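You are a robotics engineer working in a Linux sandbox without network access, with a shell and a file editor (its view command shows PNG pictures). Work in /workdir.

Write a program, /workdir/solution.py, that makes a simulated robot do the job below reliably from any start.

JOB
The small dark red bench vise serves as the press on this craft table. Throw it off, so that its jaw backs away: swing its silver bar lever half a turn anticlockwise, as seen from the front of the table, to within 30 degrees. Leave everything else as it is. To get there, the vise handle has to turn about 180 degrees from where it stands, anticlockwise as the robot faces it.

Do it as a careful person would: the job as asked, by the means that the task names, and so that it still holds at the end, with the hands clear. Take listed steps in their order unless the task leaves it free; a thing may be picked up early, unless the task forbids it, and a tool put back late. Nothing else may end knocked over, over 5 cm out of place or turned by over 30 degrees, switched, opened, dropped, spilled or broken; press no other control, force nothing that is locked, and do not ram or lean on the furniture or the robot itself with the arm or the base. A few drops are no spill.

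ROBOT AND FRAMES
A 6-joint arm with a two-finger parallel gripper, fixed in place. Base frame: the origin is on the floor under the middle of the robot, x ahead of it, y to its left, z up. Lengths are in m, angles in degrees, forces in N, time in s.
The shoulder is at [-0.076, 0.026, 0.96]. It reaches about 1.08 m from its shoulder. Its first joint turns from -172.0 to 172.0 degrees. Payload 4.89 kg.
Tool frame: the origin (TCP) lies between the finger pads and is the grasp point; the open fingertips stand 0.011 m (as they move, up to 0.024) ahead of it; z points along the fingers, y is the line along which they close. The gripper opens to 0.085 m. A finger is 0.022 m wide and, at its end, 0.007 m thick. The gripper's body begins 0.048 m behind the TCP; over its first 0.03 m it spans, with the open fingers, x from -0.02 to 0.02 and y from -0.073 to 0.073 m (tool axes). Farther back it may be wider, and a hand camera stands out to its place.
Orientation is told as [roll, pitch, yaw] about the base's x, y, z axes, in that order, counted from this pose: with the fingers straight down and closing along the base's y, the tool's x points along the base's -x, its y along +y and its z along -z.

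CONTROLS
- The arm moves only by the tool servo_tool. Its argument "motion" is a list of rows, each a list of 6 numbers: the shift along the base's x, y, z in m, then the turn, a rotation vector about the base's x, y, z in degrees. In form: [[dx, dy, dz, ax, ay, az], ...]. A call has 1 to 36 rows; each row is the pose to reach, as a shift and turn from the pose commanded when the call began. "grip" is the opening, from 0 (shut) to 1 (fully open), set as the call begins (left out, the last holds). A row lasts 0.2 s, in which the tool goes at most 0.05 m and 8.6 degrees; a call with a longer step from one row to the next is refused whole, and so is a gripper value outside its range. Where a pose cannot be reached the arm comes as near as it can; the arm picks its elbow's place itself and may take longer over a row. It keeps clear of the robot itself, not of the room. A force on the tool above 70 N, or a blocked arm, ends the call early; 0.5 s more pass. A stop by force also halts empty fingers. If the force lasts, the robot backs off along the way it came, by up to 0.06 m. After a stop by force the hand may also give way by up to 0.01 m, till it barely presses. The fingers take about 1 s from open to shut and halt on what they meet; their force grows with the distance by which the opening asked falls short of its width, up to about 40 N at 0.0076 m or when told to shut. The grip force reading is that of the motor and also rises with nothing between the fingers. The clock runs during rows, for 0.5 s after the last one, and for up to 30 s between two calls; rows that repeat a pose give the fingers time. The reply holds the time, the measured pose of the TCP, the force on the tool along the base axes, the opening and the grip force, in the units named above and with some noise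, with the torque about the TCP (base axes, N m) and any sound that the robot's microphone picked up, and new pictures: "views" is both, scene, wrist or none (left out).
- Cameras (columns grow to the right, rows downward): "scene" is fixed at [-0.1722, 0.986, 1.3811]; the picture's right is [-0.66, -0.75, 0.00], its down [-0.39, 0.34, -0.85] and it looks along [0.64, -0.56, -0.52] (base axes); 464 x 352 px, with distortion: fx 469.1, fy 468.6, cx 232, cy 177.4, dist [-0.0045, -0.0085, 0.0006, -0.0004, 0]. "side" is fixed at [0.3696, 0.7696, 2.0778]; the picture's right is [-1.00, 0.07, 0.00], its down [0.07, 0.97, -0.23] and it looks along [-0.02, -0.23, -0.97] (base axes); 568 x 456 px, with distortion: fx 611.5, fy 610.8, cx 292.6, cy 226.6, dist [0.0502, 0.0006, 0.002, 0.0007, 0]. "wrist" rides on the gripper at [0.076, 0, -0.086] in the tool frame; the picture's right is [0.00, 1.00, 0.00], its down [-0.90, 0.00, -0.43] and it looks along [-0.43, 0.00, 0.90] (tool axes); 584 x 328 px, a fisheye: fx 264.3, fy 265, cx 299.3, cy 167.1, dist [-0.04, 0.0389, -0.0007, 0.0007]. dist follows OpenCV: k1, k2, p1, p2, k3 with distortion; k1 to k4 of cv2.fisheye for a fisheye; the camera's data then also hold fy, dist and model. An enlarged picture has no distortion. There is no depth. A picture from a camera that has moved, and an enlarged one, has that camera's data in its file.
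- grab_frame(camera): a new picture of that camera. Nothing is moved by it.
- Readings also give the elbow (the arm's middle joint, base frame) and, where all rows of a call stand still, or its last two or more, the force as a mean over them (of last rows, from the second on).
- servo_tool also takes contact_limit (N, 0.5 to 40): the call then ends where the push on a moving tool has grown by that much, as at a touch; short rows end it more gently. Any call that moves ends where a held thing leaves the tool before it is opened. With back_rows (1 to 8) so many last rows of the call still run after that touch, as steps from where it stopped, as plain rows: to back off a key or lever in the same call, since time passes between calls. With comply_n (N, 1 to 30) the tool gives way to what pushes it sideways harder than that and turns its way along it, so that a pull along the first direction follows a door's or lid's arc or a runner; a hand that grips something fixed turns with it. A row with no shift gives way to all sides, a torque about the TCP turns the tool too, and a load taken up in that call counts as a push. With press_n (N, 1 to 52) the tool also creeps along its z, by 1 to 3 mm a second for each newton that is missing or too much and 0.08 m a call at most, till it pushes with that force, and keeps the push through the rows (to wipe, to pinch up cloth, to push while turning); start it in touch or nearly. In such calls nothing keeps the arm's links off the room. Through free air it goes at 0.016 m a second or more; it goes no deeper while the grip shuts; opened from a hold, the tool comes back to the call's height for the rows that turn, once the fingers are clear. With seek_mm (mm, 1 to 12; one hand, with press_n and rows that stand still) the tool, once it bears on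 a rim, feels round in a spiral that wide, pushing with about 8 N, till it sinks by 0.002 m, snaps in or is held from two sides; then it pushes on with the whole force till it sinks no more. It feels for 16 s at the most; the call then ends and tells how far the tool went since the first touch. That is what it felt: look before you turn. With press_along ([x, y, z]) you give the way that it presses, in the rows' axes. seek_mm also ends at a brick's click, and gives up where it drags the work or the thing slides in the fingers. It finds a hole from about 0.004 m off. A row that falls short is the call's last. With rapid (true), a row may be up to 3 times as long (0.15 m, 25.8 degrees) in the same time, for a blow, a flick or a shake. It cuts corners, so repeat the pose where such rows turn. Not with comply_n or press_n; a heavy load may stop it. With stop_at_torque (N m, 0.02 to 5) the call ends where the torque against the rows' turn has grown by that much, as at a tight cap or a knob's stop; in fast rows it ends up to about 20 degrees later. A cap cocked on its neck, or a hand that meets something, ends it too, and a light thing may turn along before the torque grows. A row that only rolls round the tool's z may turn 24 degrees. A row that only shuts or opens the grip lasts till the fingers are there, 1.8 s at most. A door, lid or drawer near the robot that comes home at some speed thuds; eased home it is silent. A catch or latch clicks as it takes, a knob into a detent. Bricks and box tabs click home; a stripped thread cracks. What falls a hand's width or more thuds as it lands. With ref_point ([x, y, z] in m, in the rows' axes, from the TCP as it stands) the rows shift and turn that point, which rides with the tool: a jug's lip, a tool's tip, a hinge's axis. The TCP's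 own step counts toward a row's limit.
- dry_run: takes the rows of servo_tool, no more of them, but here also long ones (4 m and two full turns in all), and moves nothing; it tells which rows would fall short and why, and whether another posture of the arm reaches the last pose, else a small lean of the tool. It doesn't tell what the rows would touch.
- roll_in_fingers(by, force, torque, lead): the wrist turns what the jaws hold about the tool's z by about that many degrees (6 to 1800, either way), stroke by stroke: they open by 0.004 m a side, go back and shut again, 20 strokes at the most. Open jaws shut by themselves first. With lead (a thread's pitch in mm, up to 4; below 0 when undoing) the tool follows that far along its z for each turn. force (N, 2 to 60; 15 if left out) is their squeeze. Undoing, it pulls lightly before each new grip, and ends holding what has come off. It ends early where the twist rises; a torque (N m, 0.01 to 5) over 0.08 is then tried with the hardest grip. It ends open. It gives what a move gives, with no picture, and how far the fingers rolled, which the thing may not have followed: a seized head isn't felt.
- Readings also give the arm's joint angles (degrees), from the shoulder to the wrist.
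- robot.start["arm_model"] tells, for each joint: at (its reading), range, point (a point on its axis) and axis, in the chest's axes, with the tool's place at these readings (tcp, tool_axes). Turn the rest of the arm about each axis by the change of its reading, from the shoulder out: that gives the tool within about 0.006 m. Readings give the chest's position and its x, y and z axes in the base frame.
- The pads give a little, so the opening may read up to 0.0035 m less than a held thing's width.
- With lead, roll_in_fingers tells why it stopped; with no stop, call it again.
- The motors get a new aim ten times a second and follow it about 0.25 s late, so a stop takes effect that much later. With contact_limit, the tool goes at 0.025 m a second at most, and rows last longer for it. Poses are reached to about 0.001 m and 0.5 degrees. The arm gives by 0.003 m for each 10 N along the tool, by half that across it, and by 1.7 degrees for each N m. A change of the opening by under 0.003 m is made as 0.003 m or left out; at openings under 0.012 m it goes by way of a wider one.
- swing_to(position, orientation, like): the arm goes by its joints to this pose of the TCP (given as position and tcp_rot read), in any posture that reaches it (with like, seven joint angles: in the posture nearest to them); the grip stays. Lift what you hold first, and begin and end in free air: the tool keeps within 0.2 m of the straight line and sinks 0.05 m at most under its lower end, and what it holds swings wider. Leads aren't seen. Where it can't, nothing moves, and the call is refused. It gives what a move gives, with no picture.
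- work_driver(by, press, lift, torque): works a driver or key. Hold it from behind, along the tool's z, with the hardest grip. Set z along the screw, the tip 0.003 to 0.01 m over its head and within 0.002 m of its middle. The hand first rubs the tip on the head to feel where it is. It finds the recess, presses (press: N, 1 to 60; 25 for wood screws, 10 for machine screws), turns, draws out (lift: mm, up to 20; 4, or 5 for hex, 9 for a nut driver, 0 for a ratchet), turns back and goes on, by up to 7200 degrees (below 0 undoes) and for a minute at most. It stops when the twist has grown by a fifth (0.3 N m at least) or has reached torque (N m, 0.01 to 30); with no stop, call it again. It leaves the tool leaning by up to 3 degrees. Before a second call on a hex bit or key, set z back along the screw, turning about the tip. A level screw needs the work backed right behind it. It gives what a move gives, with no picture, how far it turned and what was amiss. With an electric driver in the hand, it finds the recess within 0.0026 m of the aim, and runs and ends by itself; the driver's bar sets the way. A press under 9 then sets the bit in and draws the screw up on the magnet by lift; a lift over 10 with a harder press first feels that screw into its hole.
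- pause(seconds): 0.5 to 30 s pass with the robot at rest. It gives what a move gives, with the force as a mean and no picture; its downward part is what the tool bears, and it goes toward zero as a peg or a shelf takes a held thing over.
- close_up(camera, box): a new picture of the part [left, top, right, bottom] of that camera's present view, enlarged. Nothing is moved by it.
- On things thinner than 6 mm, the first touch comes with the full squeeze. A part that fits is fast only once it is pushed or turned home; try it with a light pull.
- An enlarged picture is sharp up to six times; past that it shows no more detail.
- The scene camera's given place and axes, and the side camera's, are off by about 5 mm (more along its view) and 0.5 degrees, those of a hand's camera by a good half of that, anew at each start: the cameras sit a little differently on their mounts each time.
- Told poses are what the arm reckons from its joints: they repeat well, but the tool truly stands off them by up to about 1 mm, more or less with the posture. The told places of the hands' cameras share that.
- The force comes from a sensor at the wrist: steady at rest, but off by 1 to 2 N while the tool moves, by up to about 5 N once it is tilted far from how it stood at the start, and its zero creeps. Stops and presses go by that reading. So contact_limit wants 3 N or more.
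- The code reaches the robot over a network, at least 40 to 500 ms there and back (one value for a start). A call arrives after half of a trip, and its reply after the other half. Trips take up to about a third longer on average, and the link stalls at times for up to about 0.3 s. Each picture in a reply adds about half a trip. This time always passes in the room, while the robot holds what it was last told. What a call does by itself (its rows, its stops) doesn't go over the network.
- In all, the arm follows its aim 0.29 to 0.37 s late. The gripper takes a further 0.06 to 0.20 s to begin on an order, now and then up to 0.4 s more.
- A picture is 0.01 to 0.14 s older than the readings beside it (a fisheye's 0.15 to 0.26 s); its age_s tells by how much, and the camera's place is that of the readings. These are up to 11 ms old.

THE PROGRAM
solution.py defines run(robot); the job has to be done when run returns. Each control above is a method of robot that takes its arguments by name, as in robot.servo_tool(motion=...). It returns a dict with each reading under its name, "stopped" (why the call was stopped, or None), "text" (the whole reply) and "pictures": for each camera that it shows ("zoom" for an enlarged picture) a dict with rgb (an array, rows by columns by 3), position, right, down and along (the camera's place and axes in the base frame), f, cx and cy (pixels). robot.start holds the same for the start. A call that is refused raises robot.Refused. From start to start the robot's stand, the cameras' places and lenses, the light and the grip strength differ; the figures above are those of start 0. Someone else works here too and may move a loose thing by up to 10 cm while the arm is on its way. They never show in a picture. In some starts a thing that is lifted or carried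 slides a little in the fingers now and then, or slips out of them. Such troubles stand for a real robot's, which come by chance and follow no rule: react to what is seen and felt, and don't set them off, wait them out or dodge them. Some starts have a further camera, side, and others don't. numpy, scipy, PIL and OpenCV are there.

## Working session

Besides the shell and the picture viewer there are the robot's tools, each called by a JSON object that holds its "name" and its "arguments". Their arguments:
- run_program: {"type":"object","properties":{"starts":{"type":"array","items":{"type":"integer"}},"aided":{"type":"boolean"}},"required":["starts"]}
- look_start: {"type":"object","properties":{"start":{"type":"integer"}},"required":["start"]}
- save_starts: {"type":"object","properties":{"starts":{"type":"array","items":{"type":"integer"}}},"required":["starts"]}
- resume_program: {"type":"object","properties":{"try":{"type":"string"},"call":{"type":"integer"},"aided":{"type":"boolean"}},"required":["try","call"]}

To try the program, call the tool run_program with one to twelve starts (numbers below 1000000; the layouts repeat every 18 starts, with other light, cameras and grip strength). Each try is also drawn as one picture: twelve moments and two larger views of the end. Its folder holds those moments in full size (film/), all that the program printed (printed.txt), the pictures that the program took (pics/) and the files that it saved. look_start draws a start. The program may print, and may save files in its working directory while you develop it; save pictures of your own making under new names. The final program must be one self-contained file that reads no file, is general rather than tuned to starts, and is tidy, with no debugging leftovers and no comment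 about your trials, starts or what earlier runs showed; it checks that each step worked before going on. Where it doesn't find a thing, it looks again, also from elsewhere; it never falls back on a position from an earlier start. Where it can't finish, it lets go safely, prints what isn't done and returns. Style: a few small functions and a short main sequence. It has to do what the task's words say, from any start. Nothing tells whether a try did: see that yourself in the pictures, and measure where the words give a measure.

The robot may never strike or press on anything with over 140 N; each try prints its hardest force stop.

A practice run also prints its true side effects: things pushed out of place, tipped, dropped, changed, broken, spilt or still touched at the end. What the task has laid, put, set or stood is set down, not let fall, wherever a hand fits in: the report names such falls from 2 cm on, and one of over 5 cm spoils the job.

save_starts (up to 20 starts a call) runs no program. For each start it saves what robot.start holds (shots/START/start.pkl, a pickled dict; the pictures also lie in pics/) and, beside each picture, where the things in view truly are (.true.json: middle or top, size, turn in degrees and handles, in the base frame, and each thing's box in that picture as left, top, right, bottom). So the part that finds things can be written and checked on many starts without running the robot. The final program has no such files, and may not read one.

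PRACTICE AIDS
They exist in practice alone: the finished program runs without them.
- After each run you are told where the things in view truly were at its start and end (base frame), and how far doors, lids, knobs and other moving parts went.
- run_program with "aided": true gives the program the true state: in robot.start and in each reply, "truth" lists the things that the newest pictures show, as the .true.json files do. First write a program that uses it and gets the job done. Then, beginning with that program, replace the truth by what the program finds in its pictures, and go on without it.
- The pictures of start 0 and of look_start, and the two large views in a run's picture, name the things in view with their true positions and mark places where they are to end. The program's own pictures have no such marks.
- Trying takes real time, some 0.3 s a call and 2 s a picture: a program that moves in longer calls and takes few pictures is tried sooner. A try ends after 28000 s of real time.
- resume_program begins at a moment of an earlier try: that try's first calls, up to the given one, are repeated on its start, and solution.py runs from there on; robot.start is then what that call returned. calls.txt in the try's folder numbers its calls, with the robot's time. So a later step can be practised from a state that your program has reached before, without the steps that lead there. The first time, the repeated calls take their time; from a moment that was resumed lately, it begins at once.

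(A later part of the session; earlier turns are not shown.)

{"name": "run_program", "arguments": {"starts": [1], "aided": true}}

```text
start 1: the program ran to its end; ended at 14 s after 17 calls; force stops 0; side effects: none; picture: runs/002_start1/film.png
truly, at the start (base frame, m): vise handle middle [0.75, 0.708, 0.824], turned to 0.0 degrees (shut -1440.0, open 3720.0)
truly, at the end (base frame, m): vise handle middle [0.75, 0.708, 0.824], turned to 0.0 degrees (shut -1440.0, open 3720.0); wooden block middle [0.689, 0.753, 0.8], turned -35.0 degrees; vise jaw middle [0.802, 0.76, 0.824], slid to 0.0 (shut 0.031, open -0.012); craft stick middle [0.816, 0.676, 0.781], turned 43.0 degrees; craft stick middle [0.831, 0.667, 0.781], turned 45.0 degrees; craft stick middle [0.839, 0.653, 0.781], turned 46.0 degrees; wooden cube middle [0.821, 0.779, 0.822], turned -45.0 degrees; craft stick middle [0.853, 0.645, 0.781], turned 48.0 degrees; blank card tag middle [0.877, 0.573, 0.78], turned -42.0 degrees; rubber stamp middle [0.919, 0.637, 0.818], turned -40.0 degrees; short dowel middle [0.7, 0.873, 0.784], turned 41.0 degrees; short dowel middle [0.681, 0.883, 0.784], turned 44.0 degrees; short dowel middle [0.663, 0.893, 0.784], turned 47.0 degrees; wooden disc middle [0.571, 0.897, 0.785], turned -45.0 degrees; sanding disc middle [1.036, 0.712, 0.86], turned to 0.0 degrees (shut 0.0, open 360.0); bamboo skewer middle [0.734, 0.998, 0.784], turned 46.0 degrees
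truly, parts that move: vise handle turns from -1440 (shut) to 3720 (open) degrees: 0 at the start, 0 to 0 on the way, 0 at the end; vise jaw slides from 31 (shut) to -12 (open) mm: 0 at the start, 0 to 0 on the way, 0 at the end; sanding disc turns from 0 (shut) to 360 (open) degrees: 0 at the start, 0 to 0 on the way, 0 at the end
 the tool's z of: [180.0, -160.0]
chest position: [0.0001, -0.0002, 0.96]
chest axes: [[1.0, 0.0, 0.0], [0.0, 1.0, 0.0], [0.0, 0.0, 1.0]]
{'position': array([0.6225, 0.5821, 0.9304]), 'right': array([-0.7089,  0.7053, -0.001 ]), 'down': array([0.4486, 0.452 , 0.771 ]), 'along': array([ 0.5442,  0.5461, -0.6368]), 'f': 683.9, 'cx': 289.5, 'cy': 314.9, 'age_s': 0.184, 'rgb': (584, 584, 3)}
time: 9.0
position: [0.7118, 0.6714, 0.8441]
tcp_rot: [0.3, -35.0, 45.0]
wrist_force: [-0.3, -0.1, 0.0]
mean force: [-0.07, -0.07, 0.23]
torque: [0.02, -0.04, 0.0]
opening: 0.0851
gripper_force: 0.0
joint angles: [36.2, 58.8, 0.0, 61.0, 154.4, 84.7, -7.2]
elbow: [0.3491, 0.2199, 1.1802]
joints allow a turn about the tool's z of: [180.0, -160.0]
chest position: [0.0001, -0.0002, 0.96]
chest axes: [[1.0, 0.0, 0.0], [0.0, 1.0, 0.0], [0.0, 0.0, 1.0]]
{'position': array([0.6323, 0.5926, 0.8713]), 'right': array([-0.7093,  0.7049,  0.0042]), 'down': array([0.3504, 0.3472, 0.8698]), 'along': array([ 0.6117,  0.6185, -0.4932]), 'f': 683.9, 'cx': 289.5, 'cy': 314.9, 'age_s': 0.179, 'rgb': (584, 584, 3)}
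time: 11.5
position: [0.7541, 0.5997, 0.884]
tcp_rot: [-0.3, -30.2, 74.9]
wrist_force: [-1.1, 1.1, -0.8]
mean force: [-0.98, 1.09, -0.7]
torque: [-0.07, -0.12, -0.13]
opening: 0.0851
gripper_force: 0.0
joint angles: [26.7, 55.4, 0.0, 56.3, 133.1, 68.2, -43.9]
elbow: [0.369, 0.164, 1.201]
joints allow a turn about the tool's z of: [220.0, -130.0]
chest position: [0.0001, -0.0002, 0.96]
chest axes: [[1.0, 0.0, 0.0], [0.0, 1.0, 0.0], [0.0, 0.0, 1.0]]
{'position': array([0.7242, 0.4948, 0.9205]), 'right': array([-0.9645,  0.2639, -0.0051]), 'down': array([0.1448, 0.5453, 0.8257]), 'along': array([ 0.2207,  0.7956, -0.5642]), 'f': 683.9, 'cx': 289.5, 'cy': 314.9, 'age_s': 0.175, 'rgb': (584, 584, 3)}
time: 14.1
position: [0.7118, 0.6712, 0.8739]
tcp_rot: [0.5, -29.8, 45.1]
wrist_force: [0.3, -0.2, -0.1]
mean force: [0.53, -0.33, 0.15]
torque: [0.04, 0.03, 0.04]
opening: 0.0
gripper_force: 29.9
joint angles: [36.3, 57.2, 0.0, 56.2, 142.9, 85.2, -7.6]
elbow: [0.3439, 0.2168, 1.19]
joints allow a turn about the tool's z of: [180.0, -160.0]
chest position: [0.0001, -0.0002, 0.96]
chest axes: [[1.0, 0.0, 0.0], [0.0, 1.0, 0.0], [0.0, 0.0, 1.0]]
{'position': array([0.6343, 0.594 , 0.9109]), 'right': array([-0.7112,  0.703 ,  0.0069]), 'down': array([0.4041, 0.4008, 0.8222]), 'along': array([ 0.5752,  0.5876, -0.5691]), 'f': 683.9, 'cx': 289.5, 'cy': 314.9, 'age_s': 0.171, 'rgb': (584, 584, 3)}
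```

```bash
cd /workdir; ls -R runs/002_start1; head -60 runs/002_start1/printed.txt | cut -c1-400; cat runs/002_start1/calls.txt | cut -c1-200
```

```text
runs/002_start1:
calls.txt
film
film.png
log.pkl
pics
printed.txt
solution.py

runs/002_start1/film:
00_0s.png
01_5s.png
02_5s.png
03_7s.png
04_7s.png
05_9s.png
06_9s.png
07_12s.png
08_12s.png
09_14s.png
10_14s.png
11_14s.png

runs/002_start1/pics:
000_scene.json
000_scene.png
000_side.json
000_side.png
000_wrist.json
000_wrist.png
001_zoom.json
001_zoom.png
002_zoom.json
002_zoom.png
008_scene.json
008_scene.png
008_wrist.json
008_wrist.png
009_zoom.json
009_zoom.png
010_scene.json
010_scene.png
010_wrist.json
010_wrist.png
011_zoom.json
011_zoom.png
012_scene.json
012_scene.png
012_wrist.json
012_wrist.png
013_zoom.json
013_zoom.png
014_scene.json
014_scene.png
014_wrist.json
014_wrist.png
015_zoom.json
015_zoom.png
016_scene.json
016_scene.png
016_wrist.json
016_wrist.png
017_zoom.json
017_zoom.png
[{'name': 'vise handle', 'centre': [0.75, 0.708, 0.824], 'handles': [[0.751, 0.675, 0.824]], 'moves': 'turns', 'axis': [0.71, 0.71, 0.0], 'pivot': [0.77, 0.729, 0.824], 'now': 0.0, 'shut_open': [-1440.0, 3720.0]}]
3.53 times; it has an f, cx and cy of its own {'position': array([1.0966, 0.5175, 1.5801]), 'right': array([-0.1934,  0.9811,  0.    ]), 'down': array([ 0.802 ,  0.1581, -0.576 ]), 'along': array([-0.5651, -0.1114, -0.8174]), 'f': 1654.9, 'cx': -325.6, 'cy': -242.7, 'age_s': 0.095, 'rgb': (354, 464, 3)}
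4.54 times; it has an f, cx and cy of its own {'position': array([0.4665, 0.4886, 1.7059]), 'right': array([ 0.3808, -0.9246,  0.    ]), 'down': array([-0.905 , -0.3728, -0.205 ]), 'along': array([ 0.1896,  0.0781, -0.9788]), 'f': 2775.2, 'cx': 585.2, 'cy': 736.7, 'age_s': 0.096, 'rgb': (453, 568, 3)}
0 would fall short: row 1 (row 1: joint 3 at its end (1 is at the shoulder); short by 0.059 m and 4.0 degrees; no clear posture reaches the last pose from here; it does with the tool turned by [21.0, -21.0, 0.0] degrees about the base axes)
10 would fall short: row 1 (row 1: joint 3 at its end (1 is at the shoulder); short by 0.008 m and 1.0 degrees; no clear posture reaches the last pose from here; it does with the tool turned by [30.0, 0.0, 4.0] degrees about the base axes)
20 every row is in reach
30 every row is in reach
40 every row is in reach
time: 4.8
position: [0.6621, 0.6213, 0.9737]
tcp_rot: [-0.1, -14.9, 44.9]
wrist_force: [-0.1, 0.3, 0.4]
mean force: [0.1, 0.79, 0.83]
torque: [-0.04, -0.04, -0.02]
opening: 0.0851
gripper_force: 0.0
joint angles: [36.4, 46.7, 0.0, 53.5, 114.9, 87.9, -8.2]
elbow: [0.3051, 0.1891, 1.252]
joints allow a turn about the tool's z of: [180.0, -160.0]
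chest position: [0.0001, -0.0002, 0.96]
chest axes: [[1.0, 0.0, 0.0], [0.0, 1.0, 0.0], [0.0, 0.0, 1.0]]
{'position': array([0.5934, 0.5541, 1.038 ]), 'right': array([-0.7052,  0.709 , -0.0015]), 'down': array([0.5398, 0.5383, 0.6472]), 'along': array([ 0.4597,  0.4555, -0.7623]), 'f': 683.9, 'cx': 289.5, 'cy': 314.9, 'age_s': 0.165, 'rgb': (584, 584, 3)}
time: 7.0
position: [0.6981, 0.6562, 0.8843]
tcp_rot: [-0.1, -25.0, 45.2]
wrist_force: [0.4, 0.0, 0.8]
mean force: [0.44, 0.14, 0.6]
torque: [-0.03, 0.07, 0.02]
opening: 0.0851
gripper_force: 0.0
joint angles: [36.4, 54.7, 0.0, 56.9, 136.3, 86.4, -7.9]
elbow: [0.335, 0.2121, 1.206]
joints allow a turn about the tool's z of: [180.0, -160.0]
chest position: [0.0001, -0.0002, 0.96]
chest axes: [[1.0, 0.0, 0.0], [0.0, 1.0, 0.0], [0.0, 0.0, 1.0]]
{'position': array([0.6225, 0.5821, 0.9304]), 'right': array([-0.7089,  0.7053, -0.001 ]), 'down': array([0.4486, 0.452 , 0.771 ]), 'along': array([ 0.5442,  0.5461, -0.6368]), 'f': 683.9, 'cx': 289.5, 'cy': 314.9, 'age_s': 0.184, 'rgb': (584, 584, 3)}
time: 9.0
position: [0.7118, 0.6714, 0.8441]
tcp_rot: [0.3, -35.0, 45.0]
wrist_force: [-0.3, -0.1, 0.0]
mean force: [-0.07, -0.07, 0.23]
torque: [0.02, -0.04, 0.0]
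opening: 0.0851
gripper_force: 0.0
joint angles: [36.2, 58.8, 0.0, 61.0, 154.4, 84.7, -7.2]
elbow: [0.3491, 0.2199, 1.1802]
joints allow a turn about the tool's z of: [180.0, -160.0]
chest position: [0.0001, -0.0002, 0.96]
chest axes: [[1.0, 0.0, 0.0], [0.0, 1.0, 0.0], [0.0, 0.0, 1.0]]
{'position': array([0.6323, 0.5926, 0.8713]), 'right': array([-0.7093,  0.7049,  0.0042]), 'down': array([0.3504, 0.3472, 0.8698]), 'along': array([ 0.6117,  0.6185, -0.4932]), 'f': 683.9, 'cx': 289.5, 'cy': 314.9, 'age_s': 0.179, 'rgb': (584, 584, 3)}
time: 11.5
position: [0.7541, 0.5997, 0.884]
tcp_rot: [-0.3, -30.2, 74.9]
wrist_force: [-1.1, 1.1, -0.8]
mean force: [-0.98, 1.09, -0.7]
torque: [-0.07, -0.12, -0.13]
opening: 0.0851
gripper_force: 0.0
joint angles: [26.7, 55.4, 0.0, 56.3, 133.1, 68.2, -43.9]
elbow: [0.369, 0.164, 1.201]
1 0.1 s close_up
2 0.4 s close_up
3 0.5 s dry_run
4 0.6 s dry_run
5 0.7 s dry_run
6 0.8 s dry_run
7 0.9 s dry_run
8 4.8 s servo_tool
9 5.0 s close_up
10 7.0 s servo_tool
11 7.2 s close_up
12 9.0 s servo_tool
13 9.1 s close_up
14 11.5 s servo_tool
15 11.7 s close_up
16 14.1 s servo_tool
17 14.3 s close_up
```

View /workdir/runs/002_start1/film.png

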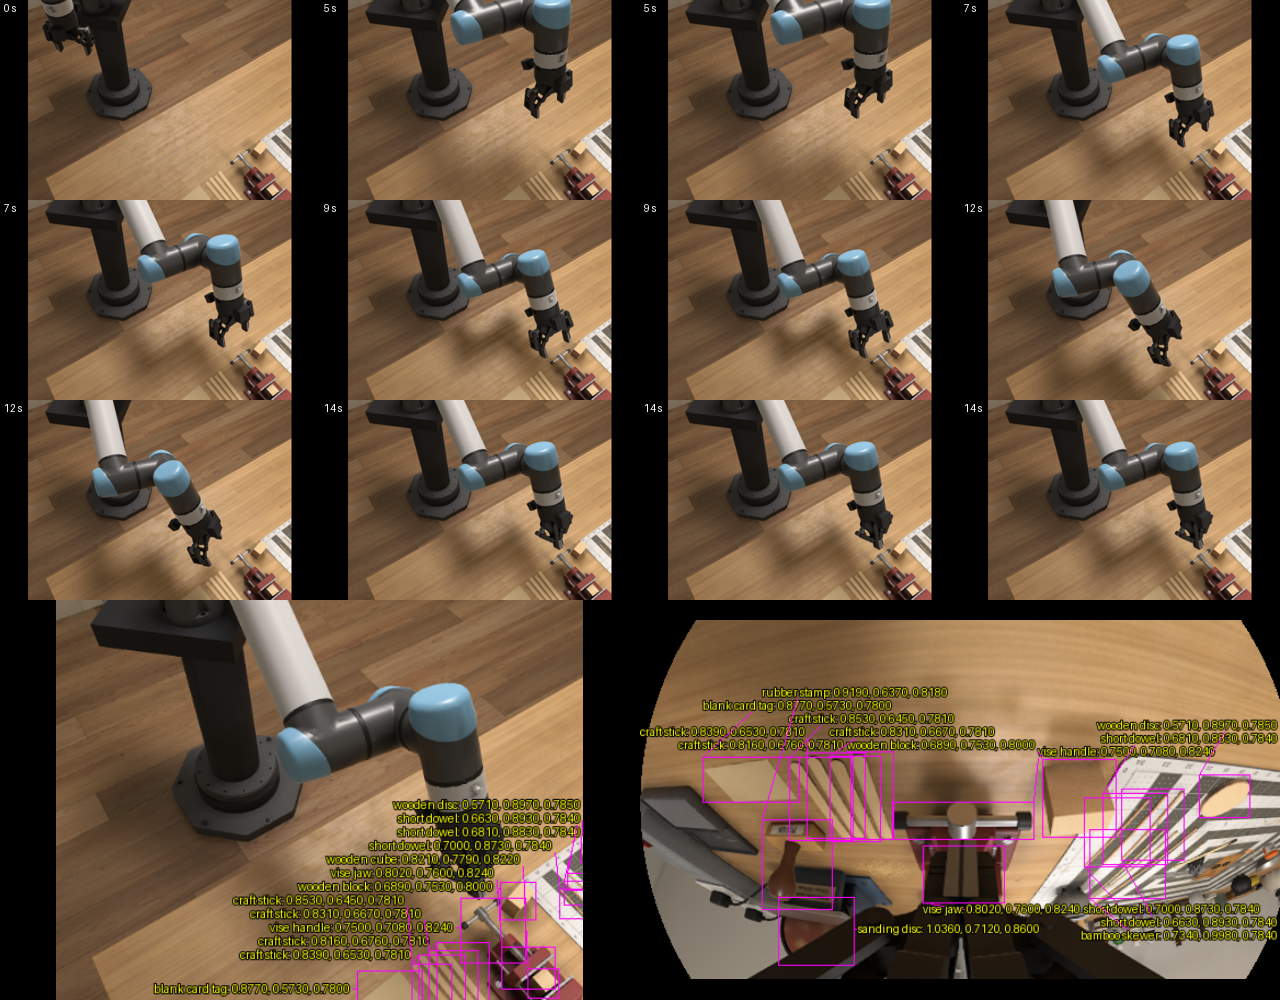

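```bash
cd /workdir; python3 -c "
import cv2, numpy as np
d='runs/002_start1/pics/'
a=[cv2.resize(cv2.imread(d+n),(584,460)) for n in ['001_zoom.png','002_zoom.png']]
w=[cv2.imread(d+f'{n:03d}_wrist.png')[::-1,::-1] for n in (8,10,12,14)]
cv2.imwrite('dev/a.png',np.vstack([np.hstack(a),np.hstack(w[:2]),np.hstack(w[2:])]))
z=[cv2.imread(d+f'{n:03d}_zoom.png')[::-1,::-1] for n in (9,11,13,15)]
cv2.imwrite('dev/b.png',np.vstack([np.hstack(z[:2]),np.hstack(z[2:])]))
"
```

```text
(no output)
```

View /workdir/dev/a.png

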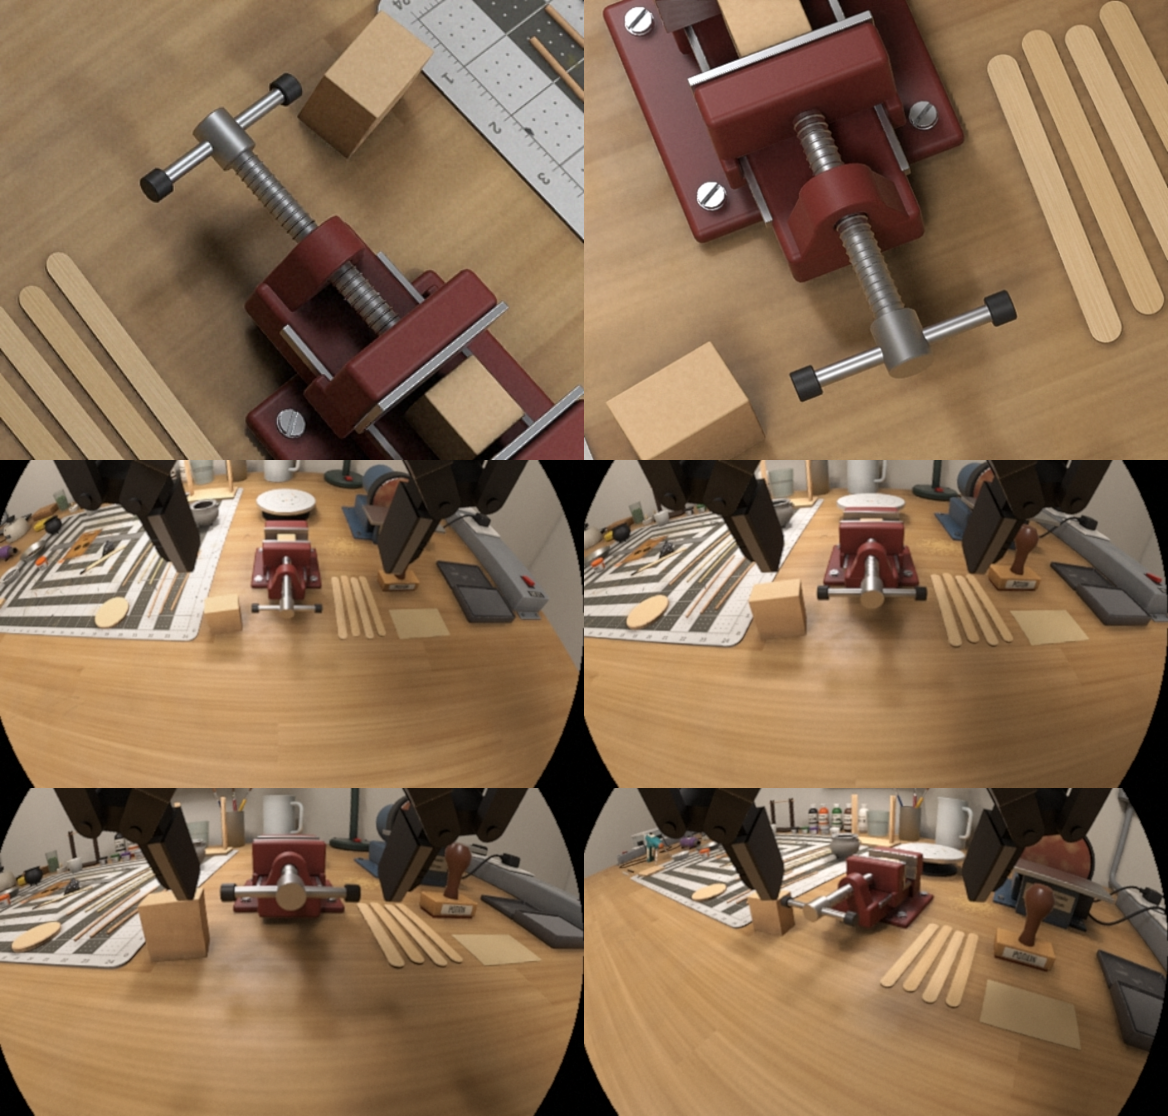

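View /workdir/dev/b.png

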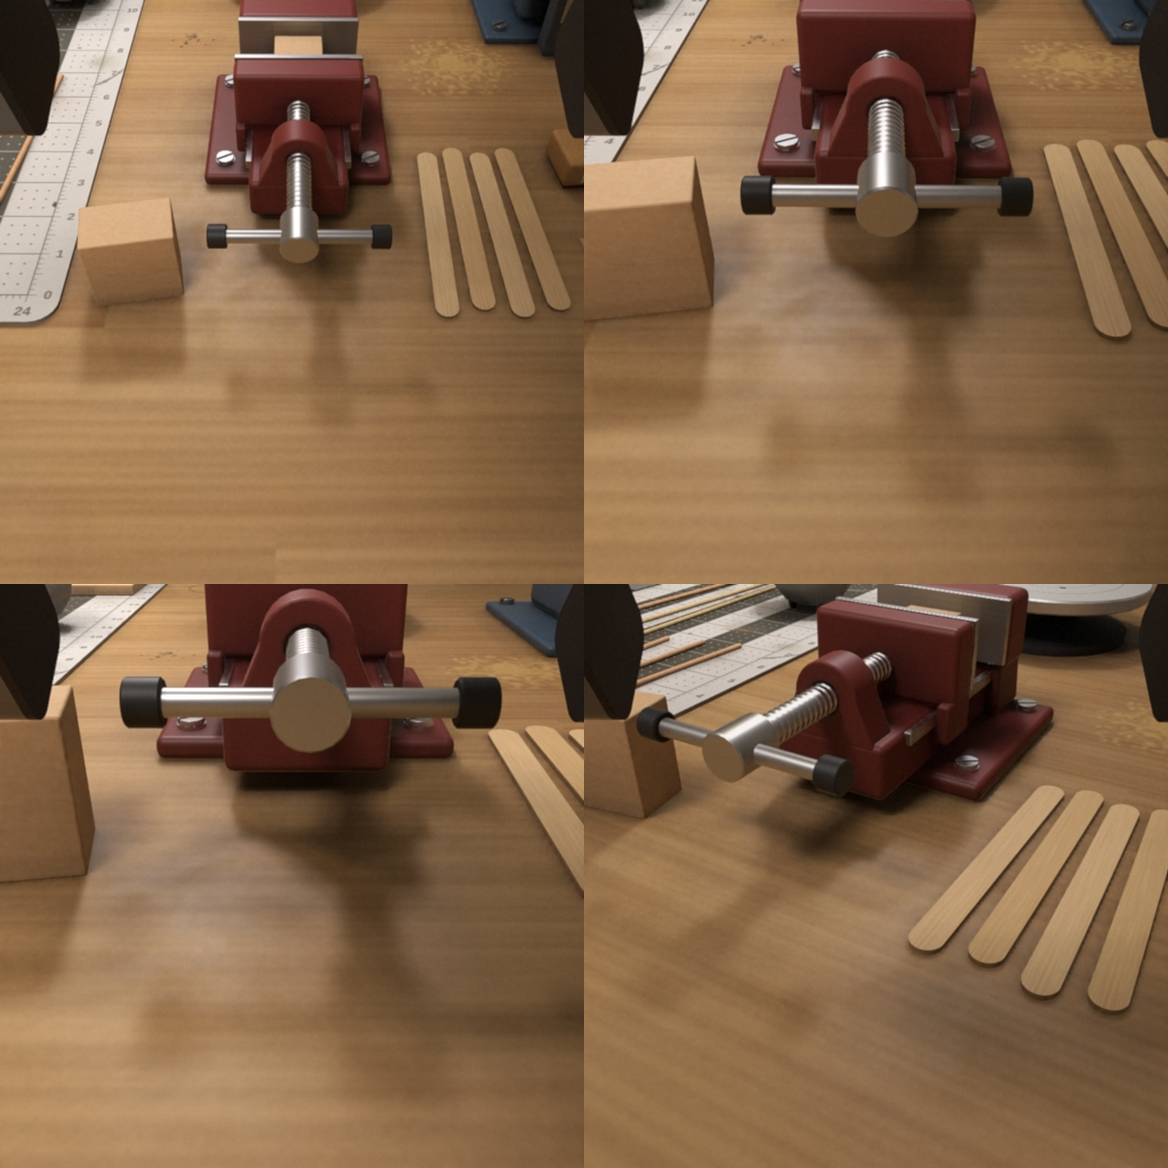

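```bash
cd /workdir; cat > dev/tri.py <<'EOF'
import json, numpy as np
d='runs/002_start1/pics/'
obs={9:[(216.5,236),(381.5,236.5),(299,245)],11:[(174,195),(432,196),(303,213)],13:[(142,118),(477,118),(311,131)],15:[(70,140),(248,191),(139,179)]}
P=[]
for k in range(3):
    A=np.zeros((3,3));b=np.zeros(3);rs=[]
    for n,o in obs.items():
        c=json.load(open(d+f'{n:03d}_zoom.json'))
        u,v=583-o[k][0],583-o[k][1]
        r=np.array(c['along'])+(u-c['cx'])/c['f']*np.array(c['right'])+(v-c['cy'])/c['f']*np.array(c['down']);r/=np.linalg.norm(r)
        M=np.eye(3)-np.outer(r,r);A+=M;b+=M@c['position'];rs.append((M,np.array(c['position'])))
    p=np.linalg.solve(A,b);P.append(p);print(p.round(4),[round(np.linalg.norm(M@(p-o))*1e3,2) for M,o in rs])
print((P[0]+P[1])/2,np.linalg.norm(P[0]-P[1]),P[0]-P[1], P[2]-(P[0]+P[1])/2)
c=json.load(open(d+'013_zoom.json'));dep=((P[0]+P[1])/2-c['position'])@c['along'];print(dep, dep/c['f']*np.array([51,28,80,40,381]))
EOF
python3 dev/tri.py; python3 -c "
import pickle
l=pickle.load(open('/workdir/runs/002_start1/log.pkl','rb'))
print(l[0].keys()); print(l[1].keys())
for t in l[4]['truth']: print(t)
"
```

```text
[0.7091 0.7148 0.8282] [np.float64(0.51), np.float64(0.29), np.float64(0.46), np.float64(0.35)]
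[0.758  0.6653 0.8282] [np.float64(0.3), np.float64(0.18), np.float64(0.47), np.float64(0.36)]
[0.7296 0.6861 0.8268] [np.float64(1.68), np.float64(0.61), np.float64(0.27), np.float64(1.22)]
[0.73357359 0.69005951 0.82818767] 0.06962446909668256 [-4.88939714e-02  4.95675675e-02 -5.01078543e-05] [-0.00394844 -0.00394949 -0.00138331]
0.14349076766557609 [0.01070044 0.00587475 0.016785   0.0083925  0.07993856]
dict_keys(['stopped', 'text', 'time', 'position', 'tcp_rot', 'wrist_force', 'mean force', 'torque', 'opening', 'gripper_force', 'joint angles', 'elbow', "joints allow a turn about the tool's z of", 'chest position', 'chest axes', 'truth', 'pictures'])
dict_keys(['stopped', 'text', '2.59 times; it has an f, cx and cy of its own', 'truth', 'pictures'])
{'name': 'vise handle', 'centre': [0.75, 0.708, 0.824], 'handles': [[0.751, 0.675, 0.824]], 'moves': 'turns', 'axis': [0.71, 0.71, 0.0], 'pivot': [0.77, 0.729, 0.824], 'now': 0.0, 'shut_open': [-1440.0, 3720.0]}
{'name': 'wooden block', 'centre': [0.689, 0.753, 0.8], 'size': [0.04, 0.025, 0.04], 'yaw': -35.0, 'tilt': 0, 'foot_top_z': [0.78, 0.82]}
{'name': 'craft stick', 'centre': [0.816, 0.676, 0.781], 'size': [0.114, 0.011, 0.002], 'yaw': 43.0, 'tilt': 0, 'foot_top_z': [0.78, 0.782]}
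{'name': 'vise jaw', 'centre': [0.802, 0.76, 0.824], 'moves': 'slides', 'axis': [0.71, 0.71, 0.0], 'now': 0.0, 'shut_open': [0.031, -0.012]}
{'name': 'craft stick', 'centre': [0.831, 0.667, 0.781], 'size': [0.114, 0.011, 0.002], 'yaw': 45.0, 'tilt': 0, 'foot_top_z': [0.78, 0.782]}
{'name': 'craft stick', 'centre': [0.839, 0.653, 0.781], 'size': [0.114, 0.011, 0.002], 'yaw': 46.0, 'tilt': 0, 'foot_top_z': [0.78, 0.782]}
{'name': 'wooden cube', 'centre': [0.821, 0.779, 0.822], 'size': [0.025, 0.025, 0.025], 'yaw': -45.0, 'tilt': 0, 'foot_top_z': [0.81, 0.835]}
{'name': 'craft stick', 'centre': [0.853, 0.645, 0.781], 'size': [0.114, 0.011, 0.002], 'yaw': 48.0, 'tilt': 0, 'foot_top_z': [0.78, 0.782]}
{'name': 'blank card tag', 'centre': [0.877, 0.573, 0.78], 'size': [0.085, 0.05, 0.001], 'yaw': -42.0, 'tilt': 0, 'foot_top_z': [0.78, 0.781]}
{'name': 'short dowel', 'centre': [0.7, 0.873, 0.784], 'size': [0.14, 0.003, 0.003], 'yaw': 41.0, 'tilt': 0, 'foot_top_z': [0.782, 0.786]}
{'name': 'rubber stamp', 'centre': [0.919, 0.637, 0.818], 'size': [0.062, 0.03, 0.077], 'yaw': -40.0, 'tilt': 0, 'foot_top_z': [0.78, 0.857]}
{'name': 'short dowel', 'centre': [0.681, 0.883, 0.784], 'size': [0.14, 0.003, 0.003], 'yaw': 44.0, 'tilt': 0, 'foot_top_z': [0.782, 0.786]}
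{'name': 'short dowel', 'centre': [0.663, 0.893, 0.784], 'size': [0.14, 0.003, 0.003], 'yaw': 47.0, 'tilt': 0, 'foot_top_z': [0.782, 0.786]}
{'name': 'wooden disc', 'centre': [0.571, 0.897, 0.785], 'size': [0.06, 0.06, 0.006], 'yaw': -45.0, 'tilt': 0, 'foot_top_z': [0.782, 0.788]}
{'name': 'sanding disc', 'centre': [1.036, 0.712, 0.86], 'moves': 'turns', 'axis': [0.71, 0.71, 0.0], 'pivot': [1.036, 0.712, 0.86], 'now': 0.0, 'shut_open': [0.0, 360.0]}
{'name': 'bamboo skewer', 'centre': [0.734, 0.998, 0.784], 'size': [0.254, 0.003, 0.003], 'yaw': 46.0, 'tilt': 0, 'foot_top_z': [0.782, 0.785]}
```

```bash
cd /workdir; cat > solution.py <<'EOF'
import numpy as np, pickle
from scipy.spatial.transform import Rotation as Rot
R0=np.diag([-1.,1,-1]); Z=np.array([0,0,1.])
def pose(r): return np.array(r['position']), Rot.from_euler('xyz',r['tcp_rot'],degrees=True).as_matrix()@R0
def rows(p0,Ra,p1,Rb,step=0.04,turn=7):
    rv=Rot.from_matrix(Rb@Ra.T).as_rotvec(degrees=True)
    n=int(max(1,np.ceil(np.linalg.norm(p1-p0)/step),np.ceil(np.linalg.norm(rv)/turn)))
    return [list(np.r_[(p1-p0)*k/n,rv*k/n]) for k in range(1,n+1)]
def ori(yaw,tilt): return Rot.from_euler('xyz',[0,-tilt,yaw],degrees=True).as_matrix()@R0
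def run(robot):
    r=robot.start
    t=[x for x in r['truth'] if x['name']=='vise handle'][0]
    a=np.array(t['axis']);a/=np.linalg.norm(a); right=np.cross(a,Z)
    hub=np.array(t['pivot'])-0.0523*a
    cmd=list(pose(r)); log=[]
    R=ori(45,25)
    def go(x,z,d=0.003,step=0.04,look=False,**k):
        p=hub+x*right+z*Z+d*a-0.024*R[:,2]
        m=rows(*cmd,p,R,step)
        r=robot.servo_tool(motion=m+[m[-1]]*2,views='wrist',**k)
        cmd[:]=p,R
        now=[q['now'] for q in r['truth'] if q['name']=='vise handle']
        f=np.array(r['mean force'])
        e=np.array(r['position'])-p
        print(f'x {x:.4f} z {z:.4f} now {now} F(r,a,z) {f@right:.1f} {f@a:.1f} {f[2]:.1f} err {e@right*1e3:.1f} {e@a*1e3:.1f} {e[2]*1e3:.1f}',r['stopped'], [l for l in r['text'].split('\n') if 'sound' in l or 'hear' in l])
        log.append(r)
        if look: log.append(robot.close_up(camera='wrist',box=[200,100,400,300]))
        return r
    go(0,0.12,-0.05,grip=0)
    go(-0.031,0.02,look=True)
    for z in (0.010,0.008,0.006,0.004,0.002): go(-0.031,z,step=0.004)
    for ph in range(5,66,10):
        c,s=np.cos(np.radians(ph)),np.sin(np.radians(ph))
        go(-0.027*c-0.003*s-0.007,-0.027*s+0.003*c,step=0.004,look=ph in(35,65))
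    go(-0.03,0.0,step=0.01)
    go(-0.03,0.06,look=True)
    go(0.038,0.06)
    go(0.038,0.018,step=0.01,look=True)
    for x,z in [(0.032,0.019),(0.026,0.021),(0.02,0.023),(0.012,0.025),(0.004,0.026),(-0.004,0.025),(-0.011,0.022),(-0.017,0.017),(-0.022,0.012),(-0.025,0.007),(-0.027,0.004)]:
        go(x,z,step=0.004,look=x in (0.012,-0.011,-0.027))
    go(-0.027,0.06,look=True)
    go(0,0.10,-0.08,look=True)
    pickle.dump(log,open('log.pkl','wb'))
EOF
```

```text
(no output)
```

{"name": "run_program", "arguments": {"starts": [4], "aided": true}}

```text
start 4: the program ran to its end; ended at 64 s after 41 calls; force stops 0; side effects: none; picture: runs/003_start4/film.png
truly, at the start (base frame, m): vise handle middle [0.751, 0.708, 0.824], turned to 0.0 degrees (shut -1440.0, open 3720.0)
truly, at the end (base frame, m): vise handle middle [0.75, 0.707, 0.824], turned to -166.6 degrees (shut -1440.0, open 3720.0); wooden block middle [0.689, 0.753, 0.8], turned -35.0 degrees; vise jaw middle [0.802, 0.759, 0.824], slid to -0.0014 (shut 0.031, open -0.012); craft stick middle [0.817, 0.675, 0.781], turned 43.0 degrees; craft stick middle [0.831, 0.667, 0.781], turned 44.0 degrees; craft stick middle [0.839, 0.653, 0.781], turned 46.0 degrees; wooden cube middle [0.821, 0.779, 0.822], turned -45.0 degrees; craft stick middle [0.853, 0.644, 0.781], turned 47.0 degrees; blank card tag middle [0.877, 0.573, 0.78], turned -42.0 degrees; rubber stamp middle [0.919, 0.636, 0.818], turned -40.0 degrees; short dowel middle [0.7, 0.873, 0.784], turned 41.0 degrees; short dowel middle [0.682, 0.882, 0.784], turned 44.0 degrees; short dowel middle [0.663, 0.892, 0.784], turned 47.0 degrees; wooden disc middle [0.571, 0.897, 0.785], turned -45.0 degrees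; sanding disc middle [1.037, 0.711, 0.86], turned to 0.0 degrees (shut 0.0, open 360.0); ink pad middle [1.029, 0.52, 0.788], turned -45.0 degrees
truly, parts that move: vise handle turns from -1440 (shut) to 3720 (open) degrees: 0 at the start, -181.6 to 0 on the way, -166.6 at the end; vise jaw slides from 31 (shut) to -12 (open) mm: 0 at the start, -1.5 to 0 on the way, -1.4 at the end; sanding disc turns from 0 (shut) to 360 (open) degrees: 0 at the start, 0 to 0 on the way, 0 at the end; turntable plate turns from 0 (shut) to 360 (open) degrees: -0 at the start, -0 to -0 on the way, -0 at the end
x 0.0000 z 0.1200 now [0.0] F(r,a,z) -0.5 -0.1 -0.3 err -0.2 0.2 -0.2 None []
x -0.0310 z 0.0200 now [0.0] F(r,a,z) -0.3 -0.4 -0.1 err 0.5 -0.3 0.1 None []
x -0.0310 z 0.0100 now [0.0] F(r,a,z) -0.4 -1.1 0.0 err -0.0 -0.0 0.2 None []
x -0.0310 z 0.0080 now [0.0] F(r,a,z) -0.3 -1.1 -0.0 err -0.1 -0.1 0.2 None []
x -0.0310 z 0.0060 now [-1.0] F(r,a,z) -0.8 -1.1 0.7 err 0.2 -0.0 0.6 None []
x -0.0310 z 0.0040 now [-4.4] F(r,a,z) -0.5 -1.2 0.7 err -0.0 -0.4 0.6 None []
x -0.0310 z 0.0020 now [-7.6] F(r,a,z) -0.4 -1.2 0.7 err 0.1 -0.3 0.7 None []
x -0.0342 z 0.0006 now [-11.1] F(r,a,z) 4.2 -1.3 1.2 err 2.3 0.0 0.7 None []
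x -0.0339 z -0.0041 now [-21.4] F(r,a,z) -0.2 -1.5 0.5 err 0.3 0.0 0.2 None []
x -0.0327 z -0.0087 now [-29.0] F(r,a,z) -0.9 -1.9 0.8 err -0.1 0.0 0.8 None []
x -0.0308 z -0.0130 now [-38.2] F(r,a,z) -0.2 -1.5 1.2 err 0.1 0.0 0.6 None []
x -0.0282 z -0.0170 now [-47.6] F(r,a,z) -1.1 -1.8 0.6 err 0.4 0.0 0.6 None []
x -0.0249 z -0.0204 now [-54.8] F(r,a,z) -0.7 -1.3 0.8 err 0.1 -0.5 0.6 None []
x -0.0211 z -0.0232 now [-66.6] F(r,a,z) -1.4 -1.8 0.7 err -0.4 -0.2 0.5 None []
x -0.0300 z 0.0000 now [-66.7] F(r,a,z) -0.4 -1.3 -0.4 err -0.1 0.5 -0.2 None []
x -0.0300 z 0.0600 now [-66.7] F(r,a,z) -0.0 -1.6 -0.3 err -0.2 0.1 0.4 None []
x 0.0380 z 0.0600 now [-66.7] F(r,a,z) 0.1 -1.3 -0.2 err -0.5 -0.3 0.4 None []
x 0.0380 z 0.0180 now [-66.7] F(r,a,z) -0.4 -1.2 -0.2 err -0.5 -0.2 0.6 None []
x 0.0320 z 0.0190 now [-66.7] F(r,a,z) 0.1 -1.2 -0.2 err 0.6 -0.0 0.7 None []
x 0.0260 z 0.0210 now [-77.2] F(r,a,z) 0.6 -0.9 -0.4 err 0.0 -0.4 0.6 None []
x 0.0200 z 0.0230 now [-86.3] F(r,a,z) 0.3 -0.7 -0.4 err 0.0 0.4 -0.1 None []
x 0.0120 z 0.0250 now [-99.5] F(r,a,z) -0.1 -1.2 -0.6 err 0.0 -0.4 0.4 None []
x 0.0040 z 0.0260 now [-111.3] F(r,a,z) 0.7 -1.3 -0.4 err -0.1 0.1 0.3 None []
x -0.0040 z 0.0250 now [-125.4] F(r,a,z) 0.8 -1.7 0.3 err 0.0 0.5 0.0 None []
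x -0.0110 z 0.0220 now [-137.6] F(r,a,z) 0.1 -1.1 0.4 err 0.1 -0.1 0.4 None []
x -0.0170 z 0.0170 now [-149.4] F(r,a,z) 0.8 -1.3 0.4 err 0.5 -0.2 1.0 None []
x -0.0220 z 0.0120 now [-163.9] F(r,a,z) 1.0 -2.1 0.3 err 0.5 0.2 0.7 None []
x -0.0250 z 0.0070 now [-175.2] F(r,a,z) 3.0 -1.8 0.1 err 1.1 -0.1 0.8 None []
x -0.0270 z 0.0040 now [-181.6] F(r,a,z) 4.9 -3.0 0.6 err 2.3 0.1 0.9 None []
x -0.0270 z 0.0600 now [-166.6] F(r,a,z) -0.5 -1.4 -0.1 err 0.4 -0.1 0.0 None []
x 0.0000 z 0.1000 now [-166.6] F(r,a,z) -0.4 -1.7 -0.2 err 0.4 -0.4 0.1 None []
```

```bash
cd /workdir; python3 -c "
import cv2, numpy as np, glob
f=sorted(glob.glob('runs/003_start4/pics/*zoom.png'));print(f)
z=[cv2.resize(cv2.imread(n)[::-1,::-1],(350,350),interpolation=cv2.INTER_AREA) for n in f]
while len(z)%4: z.append(z[0]*0)
cv2.imwrite('dev/b.png',np.vstack([np.hstack(z[i:i+4]) for i in range(0,len(z),4)]))
"
```

```text
['runs/003_start4/pics/004_zoom.png', 'runs/003_start4/pics/016_zoom.png', 'runs/003_start4/pics/021_zoom.png', 'runs/003_start4/pics/025_zoom.png', 'runs/003_start4/pics/029_zoom.png', 'runs/003_start4/pics/035_zoom.png', 'runs/003_start4/pics/040_zoom.png', 'runs/003_start4/pics/046_zoom.png', 'runs/003_start4/pics/049_zoom.png', 'runs/003_start4/pics/051_zoom.png']
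```

View /workdir/dev/b.png

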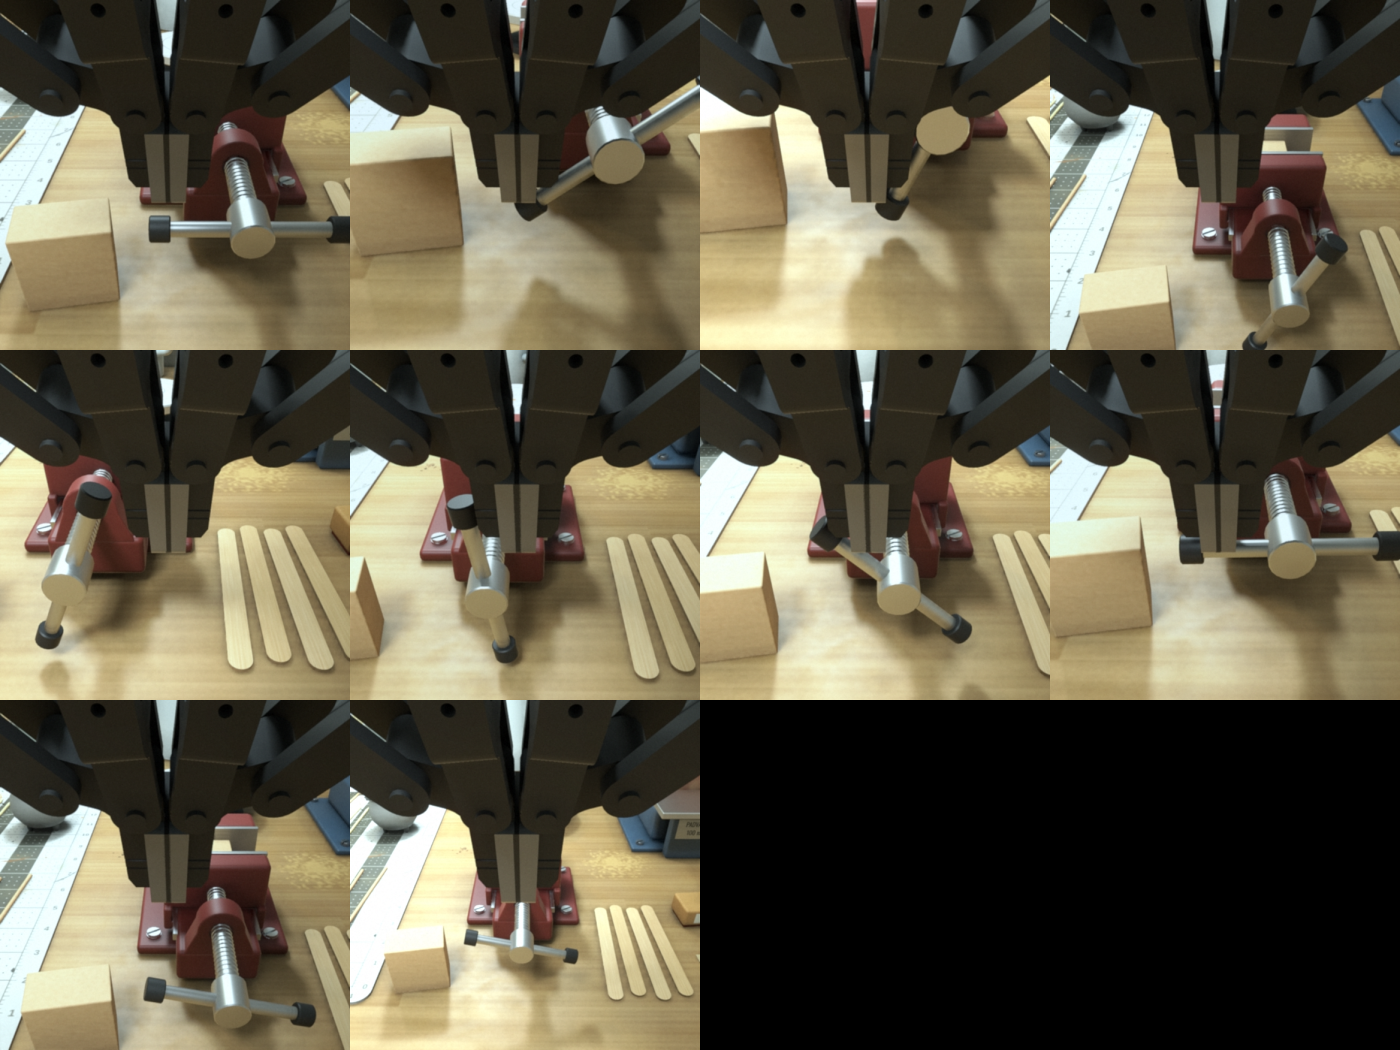

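{"name": "save_starts", "arguments": {"starts": [100,101,102,103,104,105,106,107,108,109,110,111,112,113,114,115,116,117,118,119]}}

```text
shots/100: start.pkl, pics/000_scene.true.json, pics/000_wrist.true.json, pics/000_side.true.json
shots/101: start.pkl, pics/000_scene.true.json, pics/000_wrist.true.json, pics/000_side.true.json
shots/102: start.pkl, pics/000_scene.true.json, pics/000_wrist.true.json, pics/000_side.true.json
shots/103: start.pkl, pics/000_scene.true.json, pics/000_wrist.true.json, pics/000_side.true.json
shots/104: start.pkl, pics/000_scene.true.json, pics/000_wrist.true.json, pics/000_side.true.json
shots/105: start.pkl, pics/000_scene.true.json, pics/000_wrist.true.json, pics/000_side.true.json
shots/106: start.pkl, pics/000_scene.true.json, pics/000_wrist.true.json, pics/000_side.true.json
shots/107: start.pkl, pics/000_scene.true.json, pics/000_wrist.true.json, pics/000_side.true.json
shots/108: start.pkl, pics/000_scene.true.json, pics/000_wrist.true.json, pics/000_side.true.json
shots/109: start.pkl, pics/000_scene.true.json, pics/000_wrist.true.json, pics/000_side.true.json
shots/110: start.pkl, pics/000_scene.true.json, pics/000_wrist.true.json, pics/000_side.true.json
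shots/111: start.pkl, pics/000_scene.true.json, pics/000_wrist.true.json, pics/000_side.true.json
shots/112: start.pkl, pics/000_scene.true.json, pics/000_wrist.true.json, pics/000_side.true.json
shots/113: start.pkl, pics/000_scene.true.json, pics/000_wrist.true.json, pics/000_side.true.json
shots/114: start.pkl, pics/000_scene.true.json, pics/000_wrist.true.json, pics/000_side.true.json
shots/115: start.pkl, pics/000_scene.true.json, pics/000_wrist.true.json, pics/000_side.true.json
shots/116: start.pkl, pics/000_scene.true.json, pics/000_wrist.true.json, pics/000_side.true.json
shots/117: start.pkl, pics/000_scene.true.json, pics/000_wrist.true.json, pics/000_side.true.json
shots/118: start.pkl, pics/000_scene.true.json, pics/000_wrist.true.json, pics/000_side.true.json
shots/119: start.pkl, pics/000_scene.true.json, pics/000_wrist.true.json, pics/000_side.true.json
```

{"name": "save_starts", "arguments": {"starts": [2000,2001,2002,2003,2004,2005,2006,2007,2008,2009,2010,2011,2012,2013,2014,2015,2016,2017,2018,2019]}}

```text
shots/2000: start.pkl, pics/000_scene.true.json, pics/000_wrist.true.json, pics/000_side.true.json
shots/2001: start.pkl, pics/000_scene.true.json, pics/000_wrist.true.json, pics/000_side.true.json
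shots/2002: start.pkl, pics/000_scene.true.json, pics/000_wrist.true.json, pics/000_side.true.json
shots/2003: start.pkl, pics/000_scene.true.json, pics/000_wrist.true.json, pics/000_side.true.json
shots/2004: start.pkl, pics/000_scene.true.json, pics/000_wrist.true.json, pics/000_side.true.json
shots/2005: start.pkl, pics/000_scene.true.json, pics/000_wrist.true.json, pics/000_side.true.json
shots/2006: start.pkl, pics/000_scene.true.json, pics/000_wrist.true.json, pics/000_side.true.json
shots/2007: start.pkl, pics/000_scene.true.json, pics/000_wrist.true.json, pics/000_side.true.json
shots/2008: start.pkl, pics/000_scene.true.json, pics/000_wrist.true.json, pics/000_side.true.json
shots/2009: start.pkl, pics/000_scene.true.json, pics/000_wrist.true.json, pics/000_side.true.json
shots/2010: start.pkl, pics/000_scene.true.json, pics/000_wrist.true.json, pics/000_side.true.json
shots/2011: start.pkl, pics/000_scene.true.json, pics/000_wrist.true.json, pics/000_side.true.json
shots/2012: start.pkl, pics/000_scene.true.json, pics/000_wrist.true.json, pics/000_side.true.json
shots/2013: start.pkl, pics/000_scene.true.json, pics/000_wrist.true.json, pics/000_side.true.json
shots/2014: start.pkl, pics/000_scene.true.json, pics/000_wrist.true.json, pics/000_side.true.json
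shots/2015: start.pkl, pics/000_scene.true.json, pics/000_wrist.true.json, pics/000_side.true.json
shots/2016: start.pkl, pics/000_scene.true.json, pics/000_wrist.true.json, pics/000_side.true.json
shots/2017: start.pkl, pics/000_scene.true.json, pics/000_wrist.true.json, pics/000_side.true.json
shots/2018: start.pkl, pics/000_scene.true.json, pics/000_wrist.true.json, pics/000_side.true.json
shots/2019: start.pkl, pics/000_scene.true.json, pics/000_wrist.true.json, pics/000_side.true.json
```

{"name": "save_starts", "arguments": {"starts": [500020,500021,500022,500023,500024,500025,500026,500027,500028,500029,500030,500031,500032,500033,500034,500035,500036,500037,500038,500039]}}

```text
shots/500020: start.pkl, pics/000_scene.true.json, pics/000_wrist.true.json, pics/000_side.true.json
shots/500021: start.pkl, pics/000_scene.true.json, pics/000_wrist.true.json, pics/000_side.true.json
shots/500022: start.pkl, pics/000_scene.true.json, pics/000_wrist.true.json, pics/000_side.true.json
shots/500023: start.pkl, pics/000_scene.true.json, pics/000_wrist.true.json, pics/000_side.true.json
shots/500024: start.pkl, pics/000_scene.true.json, pics/000_wrist.true.json, pics/000_side.true.json
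shots/500025: start.pkl, pics/000_scene.true.json, pics/000_wrist.true.json, pics/000_side.true.json
shots/500026: start.pkl, pics/000_scene.true.json, pics/000_wrist.true.json, pics/000_side.true.json
shots/500027: start.pkl, pics/000_scene.true.json, pics/000_wrist.true.json, pics/000_side.true.json
shots/500028: start.pkl, pics/000_scene.true.json, pics/000_wrist.true.json, pics/000_side.true.json
shots/500029: start.pkl, pics/000_scene.true.json, pics/000_wrist.true.json, pics/000_side.true.json
shots/500030: start.pkl, pics/000_scene.true.json, pics/000_wrist.true.json, pics/000_side.true.json
shots/500031: start.pkl, pics/000_scene.true.json, pics/000_wrist.true.json, pics/000_side.true.json
shots/500032: start.pkl, pics/000_scene.true.json, pics/000_wrist.true.json, pics/000_side.true.json
shots/500033: start.pkl, pics/000_scene.true.json, pics/000_wrist.true.json, pics/000_side.true.json
shots/500034: start.pkl, pics/000_scene.true.json, pics/000_wrist.true.json, pics/000_side.true.json
shots/500035: start.pkl, pics/000_scene.true.json, pics/000_wrist.true.json, pics/000_side.true.json
shots/500036: start.pkl, pics/000_scene.true.json, pics/000_wrist.true.json, pics/000_side.true.json
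shots/500037: start.pkl, pics/000_scene.true.json, pics/000_wrist.true.json, pics/000_side.true.json
shots/500038: start.pkl, pics/000_scene.true.json, pics/000_wrist.true.json, pics/000_side.true.json
shots/500039: start.pkl, pics/000_scene.true.json, pics/000_wrist.true.json, pics/000_side.true.json
```

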